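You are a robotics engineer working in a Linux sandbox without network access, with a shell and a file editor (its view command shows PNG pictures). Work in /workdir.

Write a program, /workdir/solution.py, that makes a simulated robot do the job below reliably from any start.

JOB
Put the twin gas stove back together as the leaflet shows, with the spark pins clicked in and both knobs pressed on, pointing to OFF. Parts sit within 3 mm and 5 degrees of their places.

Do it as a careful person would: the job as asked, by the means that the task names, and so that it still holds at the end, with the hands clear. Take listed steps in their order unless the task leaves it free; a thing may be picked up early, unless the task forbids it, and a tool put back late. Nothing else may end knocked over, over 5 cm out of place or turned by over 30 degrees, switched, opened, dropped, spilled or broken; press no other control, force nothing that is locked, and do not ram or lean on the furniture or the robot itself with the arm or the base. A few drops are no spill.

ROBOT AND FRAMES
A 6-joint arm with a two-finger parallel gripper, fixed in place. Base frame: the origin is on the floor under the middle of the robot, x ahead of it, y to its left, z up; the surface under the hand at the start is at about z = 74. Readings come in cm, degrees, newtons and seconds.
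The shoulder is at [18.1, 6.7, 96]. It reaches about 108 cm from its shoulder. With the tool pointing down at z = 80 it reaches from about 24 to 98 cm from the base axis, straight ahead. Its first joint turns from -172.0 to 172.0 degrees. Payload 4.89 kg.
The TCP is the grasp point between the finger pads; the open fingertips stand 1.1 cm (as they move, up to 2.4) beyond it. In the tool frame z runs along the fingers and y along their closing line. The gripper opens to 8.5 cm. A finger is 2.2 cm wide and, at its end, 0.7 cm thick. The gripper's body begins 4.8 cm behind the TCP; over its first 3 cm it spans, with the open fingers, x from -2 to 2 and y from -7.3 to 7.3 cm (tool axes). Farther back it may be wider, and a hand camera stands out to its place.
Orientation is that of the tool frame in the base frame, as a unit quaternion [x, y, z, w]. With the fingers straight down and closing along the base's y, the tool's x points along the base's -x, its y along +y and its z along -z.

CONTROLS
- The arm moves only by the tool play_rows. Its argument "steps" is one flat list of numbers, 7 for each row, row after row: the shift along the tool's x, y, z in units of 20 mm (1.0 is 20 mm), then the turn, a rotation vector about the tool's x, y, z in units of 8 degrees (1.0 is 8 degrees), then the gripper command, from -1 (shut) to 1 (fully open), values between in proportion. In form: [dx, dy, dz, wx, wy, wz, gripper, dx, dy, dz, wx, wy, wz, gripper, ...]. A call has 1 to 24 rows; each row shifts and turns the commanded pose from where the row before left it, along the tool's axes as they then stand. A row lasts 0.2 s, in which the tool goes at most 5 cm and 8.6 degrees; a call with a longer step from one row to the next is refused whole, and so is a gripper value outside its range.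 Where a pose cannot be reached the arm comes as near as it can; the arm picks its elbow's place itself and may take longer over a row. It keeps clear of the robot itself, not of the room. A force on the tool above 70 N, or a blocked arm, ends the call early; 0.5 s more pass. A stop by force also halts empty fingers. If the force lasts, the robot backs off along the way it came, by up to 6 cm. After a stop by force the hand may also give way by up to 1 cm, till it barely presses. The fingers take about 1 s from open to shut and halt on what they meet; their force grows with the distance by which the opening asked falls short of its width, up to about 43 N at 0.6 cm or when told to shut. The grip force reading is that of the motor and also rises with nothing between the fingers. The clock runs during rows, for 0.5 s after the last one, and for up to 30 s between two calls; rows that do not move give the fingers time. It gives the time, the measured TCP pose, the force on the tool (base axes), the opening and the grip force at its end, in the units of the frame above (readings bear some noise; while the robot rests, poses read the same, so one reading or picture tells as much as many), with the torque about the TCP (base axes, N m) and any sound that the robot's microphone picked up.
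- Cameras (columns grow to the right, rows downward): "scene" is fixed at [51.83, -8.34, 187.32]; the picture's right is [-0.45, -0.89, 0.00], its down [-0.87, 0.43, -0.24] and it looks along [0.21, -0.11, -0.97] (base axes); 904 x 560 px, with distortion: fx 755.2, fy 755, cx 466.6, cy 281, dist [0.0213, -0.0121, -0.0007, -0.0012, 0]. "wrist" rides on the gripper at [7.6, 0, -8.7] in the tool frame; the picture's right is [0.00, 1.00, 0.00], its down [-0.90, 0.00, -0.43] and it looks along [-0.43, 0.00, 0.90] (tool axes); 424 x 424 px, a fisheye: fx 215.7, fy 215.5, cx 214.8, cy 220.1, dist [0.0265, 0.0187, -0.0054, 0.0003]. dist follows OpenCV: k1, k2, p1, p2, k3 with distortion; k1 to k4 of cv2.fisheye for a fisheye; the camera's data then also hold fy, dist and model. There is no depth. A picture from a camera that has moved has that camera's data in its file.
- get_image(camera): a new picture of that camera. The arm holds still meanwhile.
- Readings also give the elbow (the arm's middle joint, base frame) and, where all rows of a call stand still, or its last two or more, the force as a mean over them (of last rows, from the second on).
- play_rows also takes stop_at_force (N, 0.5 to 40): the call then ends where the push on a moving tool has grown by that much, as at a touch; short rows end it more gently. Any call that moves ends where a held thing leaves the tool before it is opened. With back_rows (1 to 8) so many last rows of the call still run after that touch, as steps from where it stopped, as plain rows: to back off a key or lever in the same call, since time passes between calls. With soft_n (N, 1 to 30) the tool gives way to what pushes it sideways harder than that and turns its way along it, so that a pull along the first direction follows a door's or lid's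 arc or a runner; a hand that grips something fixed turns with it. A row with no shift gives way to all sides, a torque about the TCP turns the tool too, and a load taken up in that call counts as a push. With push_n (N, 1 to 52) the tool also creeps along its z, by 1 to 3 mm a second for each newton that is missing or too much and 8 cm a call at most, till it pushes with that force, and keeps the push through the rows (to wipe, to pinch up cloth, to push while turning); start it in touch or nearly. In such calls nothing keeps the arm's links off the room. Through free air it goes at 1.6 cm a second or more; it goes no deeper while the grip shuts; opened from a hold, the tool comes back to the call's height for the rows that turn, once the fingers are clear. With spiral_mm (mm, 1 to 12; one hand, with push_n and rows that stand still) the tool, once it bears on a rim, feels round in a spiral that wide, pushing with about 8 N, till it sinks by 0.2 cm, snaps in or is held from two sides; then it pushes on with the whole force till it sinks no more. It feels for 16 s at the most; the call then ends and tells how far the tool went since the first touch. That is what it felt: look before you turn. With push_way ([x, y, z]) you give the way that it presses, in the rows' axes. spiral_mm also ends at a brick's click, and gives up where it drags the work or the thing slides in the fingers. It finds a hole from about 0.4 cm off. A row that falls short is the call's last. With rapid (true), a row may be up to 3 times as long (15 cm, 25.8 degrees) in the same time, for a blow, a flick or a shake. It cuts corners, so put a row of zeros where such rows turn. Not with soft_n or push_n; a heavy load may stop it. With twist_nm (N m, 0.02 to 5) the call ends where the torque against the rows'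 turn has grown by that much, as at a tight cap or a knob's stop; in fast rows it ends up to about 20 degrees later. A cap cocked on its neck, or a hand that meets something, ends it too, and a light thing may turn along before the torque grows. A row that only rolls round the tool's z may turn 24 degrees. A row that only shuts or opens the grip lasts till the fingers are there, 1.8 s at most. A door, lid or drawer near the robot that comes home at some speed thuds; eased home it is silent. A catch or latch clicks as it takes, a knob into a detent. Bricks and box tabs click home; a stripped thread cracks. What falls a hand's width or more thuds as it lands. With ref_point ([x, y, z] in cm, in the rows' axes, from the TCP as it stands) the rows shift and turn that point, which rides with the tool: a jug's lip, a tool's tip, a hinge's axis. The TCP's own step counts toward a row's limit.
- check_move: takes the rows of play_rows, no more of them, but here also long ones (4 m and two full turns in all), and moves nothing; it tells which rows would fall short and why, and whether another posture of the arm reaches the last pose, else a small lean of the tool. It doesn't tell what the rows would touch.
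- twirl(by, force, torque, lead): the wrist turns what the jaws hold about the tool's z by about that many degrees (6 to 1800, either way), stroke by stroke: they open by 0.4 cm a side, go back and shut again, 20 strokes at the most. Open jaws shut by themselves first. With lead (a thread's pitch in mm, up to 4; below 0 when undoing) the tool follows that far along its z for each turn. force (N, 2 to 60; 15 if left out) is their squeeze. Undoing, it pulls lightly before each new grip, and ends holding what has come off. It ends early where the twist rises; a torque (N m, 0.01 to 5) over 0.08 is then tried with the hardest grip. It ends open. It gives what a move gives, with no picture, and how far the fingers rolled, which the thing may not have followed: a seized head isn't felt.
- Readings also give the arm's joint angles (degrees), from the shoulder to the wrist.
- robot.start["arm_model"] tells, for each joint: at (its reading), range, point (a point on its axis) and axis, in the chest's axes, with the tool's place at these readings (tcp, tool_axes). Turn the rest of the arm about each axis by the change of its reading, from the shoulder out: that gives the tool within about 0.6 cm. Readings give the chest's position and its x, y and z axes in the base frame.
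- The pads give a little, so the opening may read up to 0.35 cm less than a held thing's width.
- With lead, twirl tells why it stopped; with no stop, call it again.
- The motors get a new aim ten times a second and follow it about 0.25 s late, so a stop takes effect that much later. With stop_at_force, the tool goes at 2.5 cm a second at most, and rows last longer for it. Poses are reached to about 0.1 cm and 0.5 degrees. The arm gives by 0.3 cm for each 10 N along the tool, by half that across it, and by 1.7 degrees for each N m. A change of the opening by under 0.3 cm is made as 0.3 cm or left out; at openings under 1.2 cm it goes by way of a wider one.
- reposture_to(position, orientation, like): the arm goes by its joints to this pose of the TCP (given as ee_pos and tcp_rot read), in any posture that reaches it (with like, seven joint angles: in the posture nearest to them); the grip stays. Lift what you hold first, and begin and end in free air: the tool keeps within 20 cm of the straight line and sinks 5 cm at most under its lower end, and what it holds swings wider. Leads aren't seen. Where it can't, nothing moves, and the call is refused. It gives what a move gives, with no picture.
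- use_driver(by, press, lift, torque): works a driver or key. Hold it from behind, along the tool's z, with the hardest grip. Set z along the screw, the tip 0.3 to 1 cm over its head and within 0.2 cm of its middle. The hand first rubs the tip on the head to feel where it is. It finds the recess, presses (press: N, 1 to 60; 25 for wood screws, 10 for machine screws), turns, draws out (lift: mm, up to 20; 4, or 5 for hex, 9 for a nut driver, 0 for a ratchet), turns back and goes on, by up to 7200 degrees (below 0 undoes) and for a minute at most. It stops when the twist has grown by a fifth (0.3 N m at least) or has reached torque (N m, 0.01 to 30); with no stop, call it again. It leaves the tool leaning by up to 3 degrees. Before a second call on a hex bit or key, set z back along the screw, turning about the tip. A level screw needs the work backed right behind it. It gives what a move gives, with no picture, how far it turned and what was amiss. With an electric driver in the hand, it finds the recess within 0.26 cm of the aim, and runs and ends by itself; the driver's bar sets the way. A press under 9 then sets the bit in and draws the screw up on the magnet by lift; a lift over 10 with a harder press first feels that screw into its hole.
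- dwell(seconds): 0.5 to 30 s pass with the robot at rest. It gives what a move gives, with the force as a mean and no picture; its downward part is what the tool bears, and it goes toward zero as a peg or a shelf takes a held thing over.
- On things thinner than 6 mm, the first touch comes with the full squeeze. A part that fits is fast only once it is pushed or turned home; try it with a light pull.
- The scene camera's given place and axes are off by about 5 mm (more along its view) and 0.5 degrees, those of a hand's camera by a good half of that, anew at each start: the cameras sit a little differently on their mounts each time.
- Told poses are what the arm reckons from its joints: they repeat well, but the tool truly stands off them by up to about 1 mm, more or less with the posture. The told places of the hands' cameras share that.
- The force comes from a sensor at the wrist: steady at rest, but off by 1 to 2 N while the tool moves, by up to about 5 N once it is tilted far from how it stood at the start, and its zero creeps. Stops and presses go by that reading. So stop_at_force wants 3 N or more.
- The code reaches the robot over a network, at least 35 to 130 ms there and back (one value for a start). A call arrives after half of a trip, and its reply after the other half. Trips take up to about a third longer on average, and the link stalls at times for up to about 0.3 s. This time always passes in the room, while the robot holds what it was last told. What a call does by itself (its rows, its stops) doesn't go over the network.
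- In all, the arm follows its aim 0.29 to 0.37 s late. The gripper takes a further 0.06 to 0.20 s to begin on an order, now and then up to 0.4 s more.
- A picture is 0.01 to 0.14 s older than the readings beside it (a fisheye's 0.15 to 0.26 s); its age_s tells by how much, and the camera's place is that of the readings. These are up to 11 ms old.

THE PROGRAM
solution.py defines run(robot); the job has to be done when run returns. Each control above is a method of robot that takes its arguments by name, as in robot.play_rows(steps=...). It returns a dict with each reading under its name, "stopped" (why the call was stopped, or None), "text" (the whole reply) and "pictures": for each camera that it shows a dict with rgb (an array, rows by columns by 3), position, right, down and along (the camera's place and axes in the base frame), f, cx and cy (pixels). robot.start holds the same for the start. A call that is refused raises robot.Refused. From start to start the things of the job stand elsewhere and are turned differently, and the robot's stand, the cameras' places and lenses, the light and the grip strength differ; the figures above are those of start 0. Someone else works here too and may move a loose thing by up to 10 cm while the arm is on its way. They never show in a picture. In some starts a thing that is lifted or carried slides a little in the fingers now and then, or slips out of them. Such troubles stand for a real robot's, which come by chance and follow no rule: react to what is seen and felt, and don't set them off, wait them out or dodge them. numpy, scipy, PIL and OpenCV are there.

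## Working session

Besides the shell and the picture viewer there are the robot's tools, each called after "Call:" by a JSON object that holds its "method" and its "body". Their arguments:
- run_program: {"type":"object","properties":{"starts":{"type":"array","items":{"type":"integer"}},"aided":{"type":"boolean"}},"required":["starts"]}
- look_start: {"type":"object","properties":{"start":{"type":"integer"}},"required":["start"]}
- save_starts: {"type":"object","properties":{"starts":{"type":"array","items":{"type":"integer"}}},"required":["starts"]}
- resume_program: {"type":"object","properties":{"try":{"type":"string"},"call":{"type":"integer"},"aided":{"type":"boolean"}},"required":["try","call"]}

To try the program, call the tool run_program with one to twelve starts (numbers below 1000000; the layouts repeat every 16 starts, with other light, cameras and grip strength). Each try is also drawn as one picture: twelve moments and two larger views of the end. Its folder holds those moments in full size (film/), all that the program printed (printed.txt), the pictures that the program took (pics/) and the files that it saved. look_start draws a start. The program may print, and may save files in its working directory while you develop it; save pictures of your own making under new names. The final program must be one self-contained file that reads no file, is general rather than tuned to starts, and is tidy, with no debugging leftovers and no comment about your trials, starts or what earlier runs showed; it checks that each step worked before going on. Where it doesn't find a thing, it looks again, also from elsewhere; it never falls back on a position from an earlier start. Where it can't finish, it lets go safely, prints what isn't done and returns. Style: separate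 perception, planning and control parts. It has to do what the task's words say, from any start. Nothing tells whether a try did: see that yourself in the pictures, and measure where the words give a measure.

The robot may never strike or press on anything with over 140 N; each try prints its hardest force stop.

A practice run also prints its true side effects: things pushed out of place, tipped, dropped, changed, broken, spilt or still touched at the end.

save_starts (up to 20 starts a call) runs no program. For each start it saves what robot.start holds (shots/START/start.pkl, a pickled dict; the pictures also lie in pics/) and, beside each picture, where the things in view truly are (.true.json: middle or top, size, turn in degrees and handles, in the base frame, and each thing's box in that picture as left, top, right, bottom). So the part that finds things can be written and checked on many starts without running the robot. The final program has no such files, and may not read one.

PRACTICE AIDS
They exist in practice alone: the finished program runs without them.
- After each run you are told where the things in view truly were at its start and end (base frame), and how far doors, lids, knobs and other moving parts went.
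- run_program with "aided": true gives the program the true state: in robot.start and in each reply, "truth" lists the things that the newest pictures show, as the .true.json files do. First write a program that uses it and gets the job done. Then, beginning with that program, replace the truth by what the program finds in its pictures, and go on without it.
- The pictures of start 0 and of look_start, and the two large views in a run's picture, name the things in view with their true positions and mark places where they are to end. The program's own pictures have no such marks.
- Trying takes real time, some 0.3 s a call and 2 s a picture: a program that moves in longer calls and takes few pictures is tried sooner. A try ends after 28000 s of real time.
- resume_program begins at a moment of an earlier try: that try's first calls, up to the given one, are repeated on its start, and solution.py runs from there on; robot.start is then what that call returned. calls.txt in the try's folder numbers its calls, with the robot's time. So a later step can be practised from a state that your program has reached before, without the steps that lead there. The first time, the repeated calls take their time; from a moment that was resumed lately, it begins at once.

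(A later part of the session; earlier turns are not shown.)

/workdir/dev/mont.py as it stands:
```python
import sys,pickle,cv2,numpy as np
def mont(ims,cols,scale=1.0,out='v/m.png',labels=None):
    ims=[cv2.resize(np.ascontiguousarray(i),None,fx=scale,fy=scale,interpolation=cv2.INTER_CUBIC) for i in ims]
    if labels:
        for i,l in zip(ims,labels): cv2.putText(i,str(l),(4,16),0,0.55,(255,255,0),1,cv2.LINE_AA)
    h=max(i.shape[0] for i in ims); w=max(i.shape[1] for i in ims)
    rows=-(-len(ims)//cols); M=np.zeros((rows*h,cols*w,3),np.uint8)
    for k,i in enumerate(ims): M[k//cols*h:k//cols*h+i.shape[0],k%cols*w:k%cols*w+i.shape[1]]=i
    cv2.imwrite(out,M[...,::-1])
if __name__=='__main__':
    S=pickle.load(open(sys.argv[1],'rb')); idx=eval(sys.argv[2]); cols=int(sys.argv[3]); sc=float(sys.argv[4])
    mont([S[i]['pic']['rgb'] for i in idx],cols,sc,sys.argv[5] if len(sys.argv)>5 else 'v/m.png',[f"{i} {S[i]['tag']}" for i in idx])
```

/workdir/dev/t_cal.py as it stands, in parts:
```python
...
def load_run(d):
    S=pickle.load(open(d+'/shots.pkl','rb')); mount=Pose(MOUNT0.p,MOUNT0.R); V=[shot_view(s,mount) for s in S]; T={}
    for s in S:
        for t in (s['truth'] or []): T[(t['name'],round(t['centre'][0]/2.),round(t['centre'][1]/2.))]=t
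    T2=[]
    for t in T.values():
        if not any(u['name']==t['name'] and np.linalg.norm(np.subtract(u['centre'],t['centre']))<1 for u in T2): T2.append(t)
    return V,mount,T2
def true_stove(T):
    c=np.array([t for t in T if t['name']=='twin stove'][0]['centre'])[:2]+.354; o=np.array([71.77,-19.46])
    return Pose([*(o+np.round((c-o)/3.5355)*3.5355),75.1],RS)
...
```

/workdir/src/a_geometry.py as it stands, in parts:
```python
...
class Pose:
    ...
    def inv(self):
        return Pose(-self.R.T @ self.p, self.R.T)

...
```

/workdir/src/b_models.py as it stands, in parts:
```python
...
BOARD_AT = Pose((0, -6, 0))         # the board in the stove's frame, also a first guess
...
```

```bash
cd /workdir && cat src/f_plan.py src/g_control.py dev/lib.py dev/s1.py dev/t_cal.py
```

```text
# ======================================================================================
# Planning: reach, clearance, looks, routes and grasps
# ======================================================================================

Posture = collections.namedtuple("Posture", "outward swing roll spare balls")


class Kinematics:
    """The arm in the posture that it starts in: elbow up, wrist above the tool."""

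    def __init__(self, start):
        model = start["arm_model"]
        chest = Pose(start["chest position"], np.array(start["chest axes"]).T)
        point, axis, tcp = chest(model["point"]), np.array(model["axis"]) @ chest.R.T, chest(model["tcp"])
        self.shoulder = point[0]
        self.upper_arm, self.forearm = (np.linalg.norm(np.cross(point[i] - point[j], axis[1])) for i, j in ((3, 1), (4, 3)))
        self.offset = (point[5] - point[0]) @ axis[1]
        self.wrist_step, self.tool_length = (point[5] - tcp) @ axis[5], (tcp - point[5]) @ axis[6]

    def posture(self, pose):
        """How the arm stands with the tool at this pose; `balls` (centre, radius) cover wrist and forearm."""
        wrist = pose.p - self.tool_length * pose.axis
        flat = (wrist - self.shoulder)[:2]
        swing = heading(flat) - np.degrees(np.arcsin(min(self.offset / np.linalg.norm(flat), 1)))
        outward, left = turn(Z, swing)[:, :2].T
        back = unit(np.cross(left, pose.axis))
        roll = np.degrees(np.arctan2(np.cross(back, pose.R[:, 0]) @ pose.axis, back @ pose.R[:, 0]))
        knuckle = wrist + self.wrist_step * back
        forearm_end = knuckle - self.offset * left
        span = np.linalg.norm(forearm_end - self.shoulder)
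        along = unit(forearm_end - self.shoulder)
        to_elbow = (span ** 2 + self.upper_arm ** 2 - self.forearm ** 2) / (2 * span)
        elbow = self.shoulder + to_elbow * along + np.sqrt(max(self.upper_arm ** 2 - to_elbow ** 2, 0)) * np.cross(along, left)
        balls = [(*wrist, 6), (*knuckle, 6), (*(knuckle + forearm_end) / 2, 5.5)]
        balls += [(*(forearm_end + share * (elbow - forearm_end)), 6.5) for share in (0, 0.2, 0.4, 0.6)]
        return Posture(outward, swing, roll, min(self.upper_arm + self.forearm - span, span - 22), np.array(balls))

    def reaches(self, pose):
        posture = self.posture(pose)
        return posture.spare > 0.7 and abs(posture.roll) < 165

    def drawn_in(self, pose):
        """The pose, shifted towards the robot as far as the arm's length demands."""
        for _ in range(40):
            posture = self.posture(pose)
            if posture.spare > 0.7:
                break
            pose = pose.shifted(0.5 * posture.outward * (1 if np.linalg.norm(pose.p[:2]) < 60 else -1))
        return pose

    def between(self, start, end, pace):
        """Even steps along the straight line; the tool rolls the way that its joint allows."""
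        a, b = self.posture(start), self.posture(end)
        lean = turn_between(start.axis, end.axis)
        expected = (b.roll - a.roll) - (b.swing - a.swing)
        roll = expected + wrap(heading((lean @ start.R).T @ end.R[:, 0]) - expected)
        count = int(np.ceil(max(np.linalg.norm(end.p - start.p) / pace, np.hypot(roll, angle_of(lean)) / 8, 1e-3)))
        return [Pose(start.p + share * (end.p - start.p),
                     Pose().towards(Pose(R=lean), share).R @ start.R @ turn(Z, share * roll))
                for share in np.arange(1, count + 1) / count]


@functools.lru_cache(None)
def hand_balls(opening):
    """Points on the gripper and balls round its body and camera, as rows of (centre, radius)."""
    points = np.vstack([np.vstack([piece, Block(piece, 0.45 if piece[:, 2].max() > 0 else 1.2).edges[:, :3]])
                        for piece in gripper_pieces(opening)])
    return np.vstack([np.c_[points, np.zeros(len(points))],
                      [(0, 0, -11.5, 4.5), (0, 0, -17, 4.5), (8.2, 0, -10.2, 2.6), (5, 0, -13, 2.6)]])


def gaps(balls, obstacles, enough=3.0):
    """The least distance from the balls to each obstacle, told up to `enough`."""
    result = []
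    for obstacle in obstacles:
        near = balls[np.linalg.norm(balls[:, :3] - obstacle.centre, axis=1) < obstacle.shape.radius + balls[:, 3] + enough]
        gap = (obstacle.shape.distance(obstacle.pose.inv(near[:, :3])) - near[:, 3]).min() if len(near) else enough
        result.append(min(gap, enough))
    return np.array(result)


class Planner:
    def __init__(self, joints, mount):
        self.joints, self.mount = joints, mount

    def balls(self, pose, opening, load=None):
        """What the arm takes up at this pose; a load is a body given in the tool's frame."""
        hand = hand_balls(round(opening, 1))
        balls = [np.c_[pose(hand[:, :3]), hand[:, 3]], self.joints.posture(pose).balls]
        if load is not None:
            points = (pose @ load.pose)(load.shape.points[::3])
            balls.append(np.c_[points, np.zeros(len(points))])
        return np.vstack(balls)

    def look(self, target, distance, obstacles, side=0.0, pitch=0.0):
        """A pose that shows the target ahead of the open fingers.

        The camera stands `side` degrees round from the robot's side of the tool. `pitch` leans the
        tool's tip towards the camera's side. Far targets are seen with the tool leaning outwards.
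        """
        outward = self.joints.posture(Pose(target, turn(Y, 180))).outward
        upright = turn(Z, heading(outward) + side) @ turn(Y, 180 + pitch)
        sight = turn(Y, -8) @ Z
        for extra, lean in itertools.product((0, 3, 6, 10, 15), range(0, 65, 5)):
            R = turn(np.cross(outward, Z), lean) @ upright
            pose = Pose(target - R @ ((distance + extra) * sight + self.mount.p), R)
            if self.joints.reaches(pose) and gaps(self.balls(pose, FULL_OPENING), obstacles).min() > 2:
                return pose
        return None

    def route(self, start, goal, opening, obstacles, load=None):
        """Waypoints to the goal: up, across above whatever is in the way, and down."""
        for level in np.arange(min(start.p[2], goal.p[2]), 125, 1.0):
            corners = [self.joints.drawn_in(pose.shifted(max(level - pose.p[2], 0) * Z)) for pose in (start, goal)]
            way = [corners[0]] + self.joints.between(*corners, 1.5)
            if all(gaps(self.balls(pose, opening, load), obstacles).min() > 1.4 for pose in way):
                break
        return corners + [goal]


# ======================================================================================
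# Control
# ======================================================================================


class Arm:
    """The arm and its gripper. `aim` is the pose last commanded and `pose` the one last read."""

    def __init__(self, robot):
        self.robot, self.joints = robot, Kinematics(robot.start)
        self._read(robot.start)
        self.aim, self.asked_opening, self.sounds = self.pose, min(self.opening, FULL_OPENING), ""
        self.mount = self.pose.inv @ camera_pose(robot.start["pictures"]["wrist"])
        self.told_mount = self.mount.R

    def _read(self, reply):
        self.pose = Pose(reply["ee_pos"], Rotation.from_quat(reply["tcp_rot"]).as_matrix())
        self.opening, self.stopped = reply["opening"], reply["stopped"]
        self.force = np.array(reply.get("mean force", reply["contact_force"]))

    def view_of(self, camera, picture):
        if camera != "wrist":
            return View(picture, Pose(), camera_pose(picture))
        return View(picture, Pose(self.pose.p, camera_pose(picture).R @ self.told_mount.T), self.mount, self.opening)

    def look(self, camera="wrist"):
        return self.view_of(camera, self.robot.get_image(camera=camera)["pictures"][camera])

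    def _play(self, poses, **options):
        """Command one pose a row. Tells whether all rows ran."""
        for first in range(0, len(poses), 24):
            steps = []
            for pose in poses[first:first + 24]:
                twist = self.aim.twist_to(pose)
                steps += [*twist[:3] / 2, *np.degrees(twist[3:]) / 8, 2 * self.asked_opening / FULL_OPENING - 1]
                self.aim = pose
            reply = self.robot.play_rows(steps=[float(value) for value in steps], **options)
            self._read(reply)
            self.sounds += str(reply.get("heard", ""))
            if self.stopped:
                self.aim = self.pose
                return False
        return True

    def move(self, *poses, pace=4.0):
        """Go through the poses in free air and come to rest. Tells whether the tool got there."""
        for _ in range(2):
            rows = []
            for start, end in zip((self.aim,) + poses, poses):
                rows += self.joints.between(start, end, pace)
            if not self._play(rows + [poses[-1]] * 2):
                return False
            self.aim, poses = self.pose, poses[-1:]
            if np.linalg.norm(self.pose.p - poses[0].p) < 0.25 and angle_of(self.pose.R.T @ poses[0].R) < 1:
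                return True
        return False

    def feel_to(self, pose, newtons, pace=0.25):
        """Go towards the pose until something is met. Tells whether it was."""
        start, way = self.aim.p, unit(pose.p - self.aim.p)
        if self._play(self.joints.between(self.aim, pose, pace) + [pose], stop_at_force=newtons):
            return False
        self.aim = Pose(start + way * ((self.pose.p - start) @ way), pose.R)
        return True

    def set_opening(self, opening):
        self.asked_opening = min(opening, FULL_OPENING)
        self._play([self.aim])
import sys,os,pickle,glob,time,json
sys.path.insert(0,'/workdir/dev')
from mont import mont
for _n in sorted(glob.glob('/workdir/src/*.py')): exec(compile(open(_n).read(),_n,'exec'),globals())
np.set_printoptions(precision=2, suppress=True, linewidth=170)
MOUNT0=Pose([7.62,0,-8.63],Rotation.from_matrix(np.array([[0,-0.9028,-0.4301],[1,0,0],[0,-0.4301,0.9028]])).as_matrix())
def shot_view(s,mount=MOUNT0):
    p=s['pic']
    v=View(p,Pose(s['p'],camera_pose(p).R@MOUNT0.R.T),mount,s['opening']) if p['model']=='fisheye' else View(p,Pose(),camera_pose(p))
    v.rgb=p['rgb']; return v
def overlay(view,bodies,scale=3,centre=None,half=80,gamma=0.7,blockers=()):
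    im=(255*(view.rgb/255.)**gamma).astype(np.uint8); x0=y0=0
    if centre is not None:
        c=view.pixels(np.array(centre,float)); x0=int(np.clip(c[0]-half,0,im.shape[1]-2*half)); y0=int(np.clip(c[1]-half,0,im.shape[0]-2*half)); im=im[y0:y0+2*half,x0:x0+2*half]
    im=cv2.resize(im,None,fx=scale,fy=scale,interpolation=cv2.INTER_CUBIC)
    for b in bodies:
        t=Trace(b,view,blockers)
        if not len(t.pixel): continue
        for p,k in zip(t.pixel,t.support()):
            cv2.circle(im,tuple(int(v) for v in np.round(((p-[x0,y0]+.5)*scale-.5)*16)),14,(int(255*(1-k)),int(255*k),0),-1,cv2.LINE_AA,4)
    return im
def rect(view,o,ex,ey,w,px=480,gamma=0.8,step=0.5,norm=True):
    u=(np.arange(px)+.5)/px*w-w/2
    P=np.asarray(o,float)+u[None,:,None]*np.asarray(ex,float)-u[:,None,None]*np.asarray(ey,float)
    im=cv2.remap(view.rgb,view.pixels(P).astype(np.float32),None,cv2.INTER_CUBIC).astype(float)
    if norm: lo,hi=np.percentile(im,[0.5,99.5]); im=np.clip((im-lo)/(hi-lo),0,1)*255
    return (255*(im/255.)**gamma).astype(np.uint8)
RS=turn(Z,-135)
PINS={0:(70.35,-18.05),2:(66.8,-14.5),3:(59.75,-7.45),4:(56.2,-18.05),5:(66.8,-7.45),6:(63.25,-3.85),8:(59.75,-7.45),9:(63.25,-18.05),10:(49.15,-11),11:(56.2,-25.1),12:(56.2,-11)}
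import pickle
def run(robot):
    arm=Arm(robot); plan=Planner(arm.joints,arm.mount); shots=[]
    def snap(tag):
        d=robot.get_image(camera='wrist'); shots.append(dict(tag=tag,pic=d['pictures']['wrist'],p=arm.pose.p,R=arm.pose.R,opening=arm.opening,truth=d.get('truth')))
        return arm.view_of('wrist',d['pictures']['wrist'])
    V=[arm.view_of(c,p) for c,p in robot.start['pictures'].items()]
    S=guess_stove(V)[0][1]
    def obstacles(S): return [Body(STOVE_BULK,S),Body(LEAFLET_ROOM,S),Body(Shape([Block(box_corners((-50,50),(-25,20),(-1,7)),5)]),S)]
    def look(t,d,side=0,pitch=0):
        P=plan.look(S(t),d,obstacles(S),side,pitch)
        if P is None: print('none',t,d,side,pitch); return
        ok=arm.move(*plan.route(arm.aim,P,8.5,obstacles(S)))
        if not ok: print(t,d,side,pitch,ok,arm.stopped,'tilt',round(180-P.tilt),'z',P.p[2].round(1),(arm.pose.p-P.p).round(2))
        return snap(str((t,d,side,pitch)))
    v=look((0,-4,PLATE),32); g=guess_stove([v]); print([(float(round(s,2)),round(heading(p.R[:,0]))) for s,p in g[:2]]); S=guess_stove(V+[v])[0][1]
    for a in [((0,0,PLATE),21,90,0),((0,0,PLATE),21,150,0),((0,0,PLATE),21,-90,0),((-7,0,PLATE),19,-60,-30),((7,0,PLATE),19,0,-35),((7,0,PLATE),19,60,-30),((0,-4,PLATE),20,0,22),
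              ((34,2,0),25,0,0),((33,-16,0),23,0,0),((16,-17,0),22,0,0),((0,-17,0),22,0,0),((-16,-17,0),22,0,0),((-33,-16,0),23,0,0),((-34,2,0),25,0,0)]: look(*a)
    pickle.dump(shots,open('shots.pkl','wb'))
from lib import *
def load_run(d):
    S=pickle.load(open(d+'/shots.pkl','rb')); mount=Pose(MOUNT0.p,MOUNT0.R); V=[shot_view(s,mount) for s in S]; T={}
    for s in S:
        for t in (s['truth'] or []): T[(t['name'],round(t['centre'][0]/2.),round(t['centre'][1]/2.))]=t
    T2=[]
    for t in T.values():
        if not any(u['name']==t['name'] and np.linalg.norm(np.subtract(u['centre'],t['centre']))<1 for u in T2): T2.append(t)
    return V,mount,T2
def true_stove(T):
    c=np.array([t for t in T if t['name']=='twin stove'][0]['centre'])[:2]+.354; o=np.array([71.77,-19.46])
    return Pose([*(o+np.round((c-o)/3.5355)*3.5355),75.1],RS)
def calibrate(V,mount,guess):
    stove,board=Body(STOVE,guess),Body(BOARD,guess@BOARD_AT)
    fit([(b,b.pose,slack(2,2,1,0,0,4)) for b in (stove,board)],V[:1],(8,6,4,3,2),[Body(STOVE_BULK,stove.pose)][:0]+[stove])
    fit([(b,b.pose,slack(1,1,1,0,0,2)) for b in (stove,board)],V,(5,3,2,1.2,.8,.7),[stove],mount)
    return stove,board
if __name__=='__main__':
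  for d in sorted(glob.glob('runs/01[12]_*')):
    V,mount,T=load_run(d); S=true_stove(T); t=time.time()
    stove,board=calibrate(V,mount,Pose(S.p+[1.2,-1,0],turn(Z,-132)))
    e=S.inv@stove.pose; b=S.inv@board.pose
    print(d[-2:],f'{time.time()-t:.1f}s','stove',e.p,round(heading(e.R[:,0]),2),'board',b.p,round(heading(b.R[:,0]),2),'mount',mount.p,np.degrees(MOUNT0.twist_to(mount)[3:]),'agree %.2f %.2f'%(agreement(stove,V),agreement(board,V,[stove])),flush=True)
    pickle.dump((mount.p,mount.R,stove.pose.p,stove.pose.R,board.pose.p,board.pose.R),open(d+'/cal.pkl','wb'))
```

```bash
cd /workdir && cat dev/base2.py dev/p3.py dev/mont.py; ls runs/012_start19 runs/012_start19/*/ | head -70; cat dev/p2.py
```

```text
import pickle
np.set_printoptions(precision=2, suppress=True, linewidth=170)
def down(yaw):
    c, s = np.cos(np.radians(yaw)), np.sin(np.radians(yaw))
    return np.array([[c, s, 0], [s, -c, 0], [0, 0, -1.0]])
def tip(w): return 1.1+0.945*(np.sqrt(5.715**2-(3.76-(8.5-w)/2)**2)-4.304)
class Arm:
    def __init__(s, robot):
        s.r=robot; s.take(robot.start); s.aim=s.pose; s.w=8.5 if s.d['opening']>8 else 0; s.shots=[]; s.n=0
    def take(s,d):
        s.d=d; s.pose=Pose(d['ee_pos'],Rotation.from_quat(d['tcp_rot']).as_matrix()); return d
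    def log(s,tag):
        d=s.d; extra=[l for l in d['text'].split('\n') if not any(l.startswith(k) for k in ('time','ee_pos','tcp_rot','contact_f','wrist_t','opening','gripper_f','joint','elbow','chest','truth'))]
        print(f"[{s.n}] {tag}: t={d['time']:.1f} p={s.pose.p} off={s.pose.p-s.aim.p} ang={angle_of(s.pose.R.T@s.aim.R):.2f} F={np.array(d['contact_force'])} T={np.array(d['wrist_torque'])} w={d['opening']} g={d['gripper_force']} stop={(d['stopped'] or '')[:40]} {[e[:150] for e in extra if not e.startswith('stopped in')]}")
    def play(s,poses,tag=None,**kw):
        while poses:
            rows=[]
            for P in poses[:24]:
                t=s.aim.twist_to(P); rows+=list(t[:3]/2)+list(np.degrees(t[3:])/8)+[np.clip(s.w/4.25-1,-1,1)]; s.aim=P
            d=s.take(s.r.play_rows(steps=[float(v) for v in rows],**kw)); poses=poses[24:]; s.n+=1
            if tag or d['stopped']: s.log(tag)
            if d['stopped'] or 'push_n' in kw or 'soft_n' in kw: s.aim=s.pose; break
        return d
    def line(s,A,B,step=4.5,rot=8):
        n=max(1,int(np.ceil(max(np.linalg.norm(B.p-A.p)/step,angle_of(A.R.T@B.R)/rot))))
        return [Pose(A.p+(B.p-A.p)*k/n,A.towards(B,k/n).R) for k in range(1,n+1)]
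    def go(s,*goals,step=4.5,tag=None,**kw):
        P=[]; A=s.aim
        for B in goals: P+=s.line(A,B,step); A=B
        return s.play(P,tag,**kw)
    def over(s,B,z=92,tag=None):
        return s.go(Pose([*s.aim.p[:2],max(z,s.aim.p[2])],s.aim.R),Pose([*B.p[:2],max(z,B.p[2])],B.R),B,B,tag=tag)
    def sync(s,tag='sync'):
        s.play([s.aim],tag); s.aim=s.pose
    def grip(s,w,tag=None): s.w=w; return s.play([s.aim],tag)
    def snap(s,tag=''):
        d=s.r.get_image(camera='wrist'); s.n+=1
        s.shots.append(dict(tag=tag,pic=d['pictures']['wrist'],p=s.pose.p,R=s.pose.R,truth=d.get('truth'),opening=s.d['opening']))
        return d
    def save(s): pickle.dump(s.shots,open('shots.pkl','wb'))
KEYS={'stopped','text','time','ee_pos','tcp_rot','contact_force','wrist_torque','opening','gripper_force','joint angles','elbow','chest position','chest axes','pictures','truth',"joints allow a turn about the tool's z of"}
def things(d):
    t=d['truth']
    if isinstance(t,dict): t=t.get('things',t)
    return t
def run(robot):
    a=Arm(robot); a.w=2.5
    Rs=turn(Z,-135); S=Pose([71.76,-19.46,75.1],Rs)
    def show(name,tag):
        d=a.snap(tag)
        for t in things(d):
            if t['name']==name and np.linalg.norm(np.array(t['centre'])-a.pose.p)<14: print('     ',tag,name,'stove',S.inv(t['centre']),'rel',np.array(t['centre'])-a.pose.p,'yaw',t['yaw'],'tilt',t['tilt'],'foot',round(t['foot_top_z'][0]-75.1,2))
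    def move(name,P,G,w,goal,extra=None,gw=0,z=92):
        """P part pose, G tool in part frame"""
        print('=====',name); T=P@G
        a.grip(w); a.over(T.shifted([0,0,4]),z); a.go(T,T,step=1,stop_at_force=8,tag='down')
        a.grip(gw,'shut'); a.go(T.shifted([0,0,1.0]),step=.5,tag='lift1'); a.go(T.shifted([0,0,10]),T.shifted([0,0,10]),T.shifted([0,0,10]),tag='lift'); show(name,'held')
        H=goal@G
        a.over(H.shifted([0,0,4]),z+3,tag='hover'); show(name,'hover'); a.go(H.shifted([0,0,1.5]))
        a.go(H.shifted([0,0,-1.5]),step=.2,stop_at_force=4,tag='in'); print('   above goal',a.pose.p[2]-H.p[2]); show(name,'touch')
        if extra: extra(); print('   above goal',a.pose.p[2]-H.p[2]); show(name,'extra')
        a.grip(w,'open'); a.go(a.aim.shifted([0,0,6])); a.sync(); show(name,'left')
    def spiral(): a.play([a.aim]*10,'spiral',push_n=8,spiral_mm=4)
    def at(x,y,yaw=0): return Pose([x,y,75.1],turn(Z,yaw))
    def seat(x,y,z,yaw=0): return Pose(S([x,y,z]),turn(Z,yaw))
    # dishes: wall on the robot's -y side, closing along base y
    for (x,y),sx,off in (((84.1,20.4),-1,0),((35,-34.3),1,.2)):
        G=Pose([*(turn(Z,45)@[6.0,0,0])[:2],0.35+tip(.6)],down(135))
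        move('drip dish',at(x,y),G,2.4,seat(10.5*sx+off,2,5.8),spiral if off else None)
    for nm,(x,y),sx,r in (('large burner cup',(83.8,5),-1,2.9),('small burner cup',(48.1,-30.4),1,2.2)):
        move(nm,at(x,y),Pose([0,0,1.4+tip(2*r)],down(135+(45 if sx<0 else -30))),2*r+1.2,seat(10.5*sx,2,6.4,-45 if sx<0 else 30))
    for nm,(x,y),sx,r in (('large flame ring',(75.3,10.25),-1,2.9),('small flame ring',(37.8,-22),1,2.2)):
        move(nm,at(x,y),Pose([0,0,.5+tip(2*r)],down(225)),2*r+1.2,seat(10.5*sx,2,8.8,-90))
    for nm,(x,y),sx,r in (('large burner top',(68.7,5.7),-1,2.7),('small burner top',(46.7,-18.5),1,2.0)):
        move(nm,at(x,y),Pose([0,0,.6+tip(2*r)],down(225)),2*r+1.2,seat(10.5*sx,2,9.9,-90))
    def press():
        a.play([a.aim]*10,'spiral',push_n=25,spiral_mm=4); a.play([a.aim]*10,'push',push_n=40,soft_n=2); a.play([a.aim]*8,'relax',push_n=1,soft_n=1)
    for (x,y,yaw),sx in (((65.9,-2,-135),-1),((50.6,-10.3,2),1)):
        move('stove knob',at(x,y,yaw),Pose([0,0,.6+tip(1.1)],down(-90)),2.6,seat(3.8*sx,-8.1,6.1,-135),press)
    G=Pose([*(turn(Z,45)@[5.7,0,0])[:2],4.6+tip(.4)],down(45))
    move('pan support',at(44.8,-48.3,-43+90*2),G,2.4,seat(10.5,2,5.8,-135-90),z=99)
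    G=Pose([*(turn(Z,45)@[5.7,0,0])[:2],4.6+tip(.4)],down(45)@turn(Y,-15))
    move('pan support',at(103.3,4.5,-57+180),G,2.4,seat(-10.5,2,5.8,-135-90),z=97)
    a.save()
import sys,pickle,cv2,numpy as np
def mont(ims,cols,scale=1.0,out='v/m.png',labels=None):
    ims=[cv2.resize(np.ascontiguousarray(i),None,fx=scale,fy=scale,interpolation=cv2.INTER_CUBIC) for i in ims]
    if labels:
        for i,l in zip(ims,labels): cv2.putText(i,str(l),(4,16),0,0.55,(255,255,0),1,cv2.LINE_AA)
    h=max(i.shape[0] for i in ims); w=max(i.shape[1] for i in ims)
    rows=-(-len(ims)//cols); M=np.zeros((rows*h,cols*w,3),np.uint8)
    for k,i in enumerate(ims): M[k//cols*h:k//cols*h+i.shape[0],k%cols*w:k%cols*w+i.shape[1]]=i
    cv2.imwrite(out,M[...,::-1])
if __name__=='__main__':
    S=pickle.load(open(sys.argv[1],'rb')); idx=eval(sys.argv[2]); cols=int(sys.argv[3]); sc=float(sys.argv[4])
    mont([S[i]['pic']['rgb'] for i in idx],cols,sc,sys.argv[5] if len(sys.argv)>5 else 'v/m.png',[f"{i} {S[i]['tag']}" for i in idx])
runs/012_start19:
cal.pkl
calls.txt
film
film.png
pics
printed.txt
shots.pkl
solution.py

runs/012_start19/film/:
00_0s.png
01_7s.png
02_19s.png
03_28s.png
04_34s.png
05_40s.png
06_40s.png
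07_48s.png
08_53s.png
09_59s.png
10_64s.png
11_65s.png

runs/012_start19/pics/:
000_scene.json
000_scene.png
000_wrist.json
000_wrist.png
003_wrist.json
003_wrist.png
006_wrist.json
006_wrist.png
008_wrist.json
008_wrist.png
012_wrist.json
012_wrist.png
015_wrist.json
015_wrist.png
017_wrist.json
017_wrist.png
020_wrist.json
020_wrist.png
022_wrist.json
022_wrist.png
025_wrist.json
025_wrist.png
027_wrist.json
027_wrist.png
030_wrist.json
030_wrist.png
032_wrist.json
032_wrist.png
035_wrist.json
035_wrist.png
037_wrist.json
037_wrist.png
040_wrist.json
040_wrist.png
def run(robot):
    a=Arm(robot); T=things(robot.start)
    pins=sorted([t['centre'] for t in T if t['name']=='spark pin'],key=lambda c:-c[0])
    Rs=turn(Z,-135); S=Pose([*np.mean(pins,0)[:2],75.1],Rs); S=S.shifted(Rs@[0,17,0]); print(S.p)
    spot=S([0,2,5.8]); a.grip(0); t=tip(0)
    a.over(Pose(spot+[0,0,4],down(135)),95,tag='over')
    def touch():
        a.go(Pose(spot+[0,0,t+.3],down(135)),tag='near'); a.go(Pose(spot+[0,0,t-.6],down(135)),step=0.1,stop_at_force=4,tag='touch')
    def up(n=4):
        for i in range(n): a.go(a.aim.shifted([0,0,.3]),tag='  up .3')
        a.go(a.aim.shifted([0,0,4]),tag='up 4'); a.sync()
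    print('--- push_n'); touch(); a.play([a.aim]*10,'push',push_n=20); a.play([a.aim]*2,'still'); up()
    print('--- push_n twice, open'); touch(); a.play([a.aim]*6,'push',push_n=20); a.play([a.aim]*6,'push',push_n=20); a.grip(1.5,'open'); a.play([a.aim]*2,'still'); up(2); a.grip(0)
    print('--- stop 20'); touch(); a.go(a.aim.shifted([0,0,-2]),step=.2,stop_at_force=20,tag='press'); a.play([a.aim]*2,'still'); up(1)
    print('--- plain'); touch()
    for i in range(4): a.go(a.aim.shifted([0,0,-.3]),tag='  down .3')
    up(0)
    print('--- push soft'); touch(); a.play([a.aim]*10,'push',push_n=30,soft_n=2); a.play([a.aim]*2,'still'); up(2)
    print('--- push then relax'); touch(); a.play([a.aim]*10,'push',push_n=30); a.play([a.aim]*8,'relax',push_n=1); up(1)
    for k,pin in enumerate(pins):
        a.grip(2.5)
        G=Pose([pin[0],pin[1],75.1+3.15-1.3+tip(.8)],down(135))
        a.over(G.shifted([0,0,4]),92); a.go(G,G,step=1,stop_at_force=10,tag='down')
        a.grip(0,'shut'); a.go(G.shifted([0,0,1.0]),step=.5,tag='lift1'); a.go(G.shifted([0,0,10]),tag='lift')
        sock=S([10.5*(2*k-1)+.15*k,5.7+.15*k,7.2]); H=Pose(sock+[0,0,G.p[2]-75.1],down(135))
        a.over(H.shifted([0,0,.6]),92,tag='hover')
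        a.go(H.shifted([0,0,-1.9]),step=.15,stop_at_force=4,tag='in'); print('   depth',H.p[2]-a.pose.p[2])
        if k==0: a.play([a.aim]*10,'push',push_n=25,soft_n=2)
        else: a.play([a.aim]*10,'spiral',push_n=25,spiral_mm=4)
        print('   depth',H.p[2]-a.pose.p[2])
        d=a.snap('pushed'); print([t for t in things(d) if t['name']=='spark pin'])
        a.grip(2.5,'open'); a.go(a.aim.shifted([0,0,6]),tag='up'); a.sync(); d=a.snap('left'); print([t for t in things(d) if t['name']=='spark pin'])
    a.save()
```

View /workdir/start0/pics/000_scene.png

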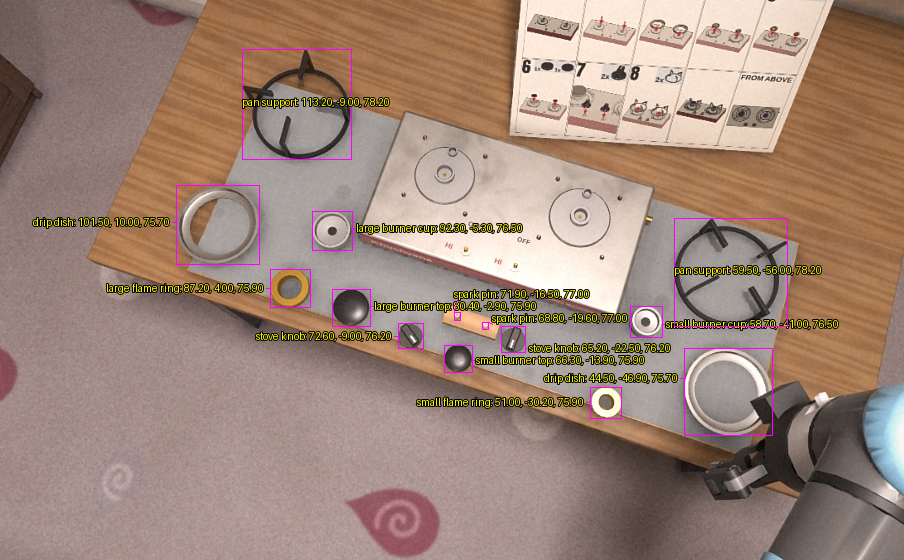

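```bash
cd /workdir && rm -f v/a.png && python dev/mont.py runs/012_start21/shots.pkl "[0,1,7,8,9,10,11,12,13,14,4,5]" 4 0.95 v/a.png && cat > dev/t_truth.py <<'E'
from t_cal import *
for d in sorted(glob.glob('runs/01[12]_*')):
    V,mount,T=load_run(d); S=true_stove(T); B=S@BOARD_AT
    print(d[-2:],len(T),' | '.join(f"{t['name'].replace('burner ','').replace('flame ','')} {B.inv(t['centre'])[0]:.1f},{B.inv(t['centre'])[1]:.1f},{B.inv(t['centre'])[2]:.1f}"+(f" t{t['tilt']}" if t['tilt']>1 else '') for t in sorted(T,key=lambda t:B.inv(t['centre'])[0]) if 'stove' not in t['name'] or 'knob' in t['name']))
print(T[0])
E
python dev/t_truth.py
```

```text
16 17 drip dish -41.9,-8.8,0.6 | pan support -36.7,12.9,3.1 | large ring -27.5,-14.7,0.8 | large cup -24.5,-4.5,1.4 | large top -17.8,-14.6,0.8 | stove knob -8.0,-15.8,1.1 | spark pin -2.2,-11.0,1.9 | small top -0.1,-16.8,0.8 | spark pin 2.2,-11.0,1.9 | stove knob 6.8,-11.5,1.1 | small ring 22.3,-16.1,0.8 | small cup 24.5,-3.0,1.4 | pan support 34.5,8.2,3.1 | drip dish 38.7,-8.9,0.6
17 17 pan support -38.8,15.2,2.9 t7 | drip dish -36.5,-9.5,0.6 | large cup -24.6,-4.5,1.4 | large ring -23.5,-12.5,0.8 | large top -15.0,-13.9,0.8 | stove knob -6.8,-15.1,1.1 | spark pin -2.2,-11.0,1.9 | stove knob 0.3,-14.7,1.1 | spark pin 2.2,-11.0,1.9 | small ring 9.8,-14.0,0.8 | small top 18.5,-11.8,0.8 | small cup 24.4,-3.0,1.4 | pan support 34.5,8.1,3.1 | drip dish 36.5,-9.5,0.6
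19 17 drip dish -42.2,-13.4,0.5 t10 | pan support -34.1,11.9,3.1 | large cup -24.5,-4.5,1.4 | large ring -21.5,-16.3,0.8 | stove knob -14.1,-10.5,1.1 | large top -9.4,-17.8,0.5 t32 | spark pin -2.2,-11.0,1.9 | spark pin 2.2,-11.0,1.9 | small ring 6.2,-16.2,0.8 | small top 15.6,-15.9,0.8 | stove knob 22.8,-9.3,1.1 | small cup 24.5,-3.0,1.4 | pan support 34.5,8.2,3.1 | drip dish 39.7,-13.0,0.6
20 17 drip dish -45.1,-12.5,0.5 t9 | pan support -43.6,10.2,3.0 t7 | large ring -25.4,-13.0,0.8 | large cup -24.5,-4.5,1.4 | stove knob -17.1,-8.8,1.1 | stove knob -13.7,-16.7,1.1 | spark pin -2.2,-11.0,1.9 | spark pin 2.2,-11.0,1.9 | large top 5.7,-16.9,0.8 | small top 17.3,-8.7,0.8 | small ring 23.0,-15.8,0.8 | small cup 24.5,-3.1,1.4 | pan support 34.5,8.2,3.1 | drip dish 38.7,-10.2,0.6
21 17 drip dish -41.8,-10.8,0.6 | pan support -41.3,13.4,2.8 t6 | large cup -24.5,-4.5,1.4 | large ring -23.5,-12.5,0.8 | large top -15.5,-10.5,0.8 | stove knob -15.0,-17.8,0.8 t32 | stove knob -8.9,-17.8,0.8 t31 | spark pin -2.2,-11.0,1.9 | small top 1.6,-17.8,0.4 t42 | spark pin 2.2,-11.0,1.9 | small ring 23.0,-16.1,0.8 | small cup 24.5,-3.1,1.4 | pan support 34.5,8.2,3.1 | drip dish 39.3,-7.6,0.6
22 17 drip dish -42.4,-13.7,0.5 t9 | pan support -41.1,14.1,2.8 t6 | large ring -26.6,-15.9,0.8 | large cup -24.5,-4.5,1.4 | large top -17.3,-14.6,0.8 | stove knob -5.0,-15.3,1.1 | spark pin -2.2,-11.1,1.9 | stove knob 0.9,-16.3,1.1 | spark pin 2.2,-11.0,1.9 | small top 14.9,-16.0,0.8 | small ring 19.5,-8.7,0.8 | small cup 24.5,-3.0,1.4 | drip dish 36.5,-9.5,0.6 | pan support 36.8,7.5,3.1
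23 17 drip dish -43.6,-13.0,0.5 t9 | pan support -40.8,8.9,3.1 | large cup -25.7,0.1,1.4 | large ring -25.3,-12.8,0.8 | large top -15.6,-12.3,0.8 | small ring -7.4,-10.4,0.8 | spark pin -2.2,-11.0,1.9 | spark pin 2.2,-11.0,1.9 | stove knob 10.0,-10.9,1.1 | stove knob 11.9,-18.0,0.7 t28 | small top 15.5,-10.6,0.8 | small cup 24.5,-3.0,1.4 | pan support 34.5,8.2,3.1 | drip dish 36.5,-9.5,0.6
25 17 drip dish -37.8,-7.9,0.6 | pan support -33.9,12.0,3.1 | large cup -24.5,-4.5,1.4 | large ring -23.4,-12.5,0.8 | large top -16.0,-15.9,0.8 | stove knob -8.2,-10.5,1.1 | small top -4.1,-17.9,0.3 t40 | spark pin -2.2,-11.0,1.9 | spark pin 2.2,-11.0,1.9 | stove knob 2.6,-17.7,0.8 t33 | small ring 13.7,-18.0,0.4 t30 | small cup 24.5,-3.0,1.4 | drip dish 37.6,-12.9,0.6 | pan support 37.7,7.4,3.1
26 17 drip dish -42.9,-13.8,0.5 t9 | pan support -38.8,13.0,3.0 t8 | large ring -29.5,-12.4,0.8 | large cup -28.0,-3.8,1.4 | stove knob -23.8,2.9,1.1 | large top -15.5,-10.4,0.8 | spark pin -2.2,-11.0,1.9 | stove knob -0.1,-16.8,1.1 | spark pin 2.2,-11.0,1.9 | small top 21.3,-9.9,0.8 | small ring 22.1,-16.5,0.8 | small cup 24.4,-3.0,1.4 | pan support 34.5,8.2,3.1 | drip dish 39.5,-13.0,0.6
27 17 drip dish -35.1,-10.2,0.6 | pan support -33.7,13.6,3.1 | large cup -24.5,-4.5,1.4 | large ring -23.5,-12.5,0.8 | large top -15.1,-17.9,0.4 t31 | stove knob -5.4,-16.4,1.1 | spark pin -2.2,-11.0,1.9 | spark pin 2.2,-11.0,1.9 | stove knob 3.6,-15.8,1.1 | small top 16.2,-12.6,0.8 | small cup 24.5,-3.0,1.4 | small ring 24.9,-18.0,0.4 t33 | pan support 34.5,8.2,3.1 | drip dish 38.3,-9.0,0.6
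28 17 drip dish -41.1,-5.6,0.6 | pan support -39.6,13.9,2.9 t7 | large cup -24.9,-1.6,1.4 | stove knob -24.4,6.3,1.1 | large ring -23.5,-12.5,0.8 | large top -15.5,-10.5,0.8 | small top -3.2,-18.2,0.2 t35 | spark pin -2.2,-11.0,1.9 | spark pin 2.1,-11.0,1.9 | stove knob 8.7,-18.1,0.7 t26 | small cup 24.5,-3.1,1.4 | small ring 25.8,-16.8,0.8 | pan support 34.5,8.2,3.1 | drip dish 36.4,-9.5,0.6
29 17 drip dish -40.9,-12.1,0.6 | pan support -36.5,11.7,3.1 | large cup -24.5,-4.6,1.4 | large ring -23.5,-14.5,0.8 | large top -15.5,-10.5,0.8 | stove knob -4.1,-18.1,0.7 t26 | spark pin -2.2,-11.0,1.9 | small top 1.5,-17.6,0.5 t48 | spark pin 2.1,-11.0,1.9 | stove knob 8.9,-16.8,1.1 | small ring 19.8,-10.7,0.8 | small cup 24.6,-3.0,1.4 | pan support 34.5,8.2,3.1 | drip dish 39.0,-9.4,0.6
30 17 pan support -41.7,10.9,3.0 t8 | drip dish -37.9,-9.6,0.6 | large cup -24.6,-4.5,1.4 | large ring -23.5,-12.5,0.8 | large top -15.5,-10.4,0.8 | stove knob -6.4,-15.6,1.1 | spark pin -2.2,-11.0,1.9 | spark pin 2.2,-11.0,1.9 | small top 8.0,-16.6,0.8 | stove knob 10.4,-10.1,1.1 | small cup 16.2,-16.2,1.4 | small ring 22.2,-9.0,0.8 | pan support 34.5,8.2,3.1 | drip dish 36.5,-9.5,0.6
31 17 drip dish -37.4,-11.2,0.6 | pan support -36.5,16.0,3.1 | large cup -24.5,-4.5,1.4 | large ring -23.5,-12.5,0.8 | large top -15.7,-15.5,0.8 | stove knob -4.4,-18.0,0.7 t30 | spark pin -2.2,-11.0,1.9 | spark pin 2.2,-11.0,1.9 | stove knob 8.2,-10.5,1.1 | small top 11.9,-16.6,0.8 | small ring 22.2,-9.6,0.8 | small cup 24.5,-3.0,1.4 | pan support 34.5,8.2,3.1 | drip dish 38.6,-11.3,0.6
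{'name': 'drip dish', 'centre': [86.1, 12.1, 75.7], 'size': [12.5, 12.5, 1.3], 'yaw': -72.0, 'tilt': 0, 'foot_top_z': [75.1, 76.4]}
```

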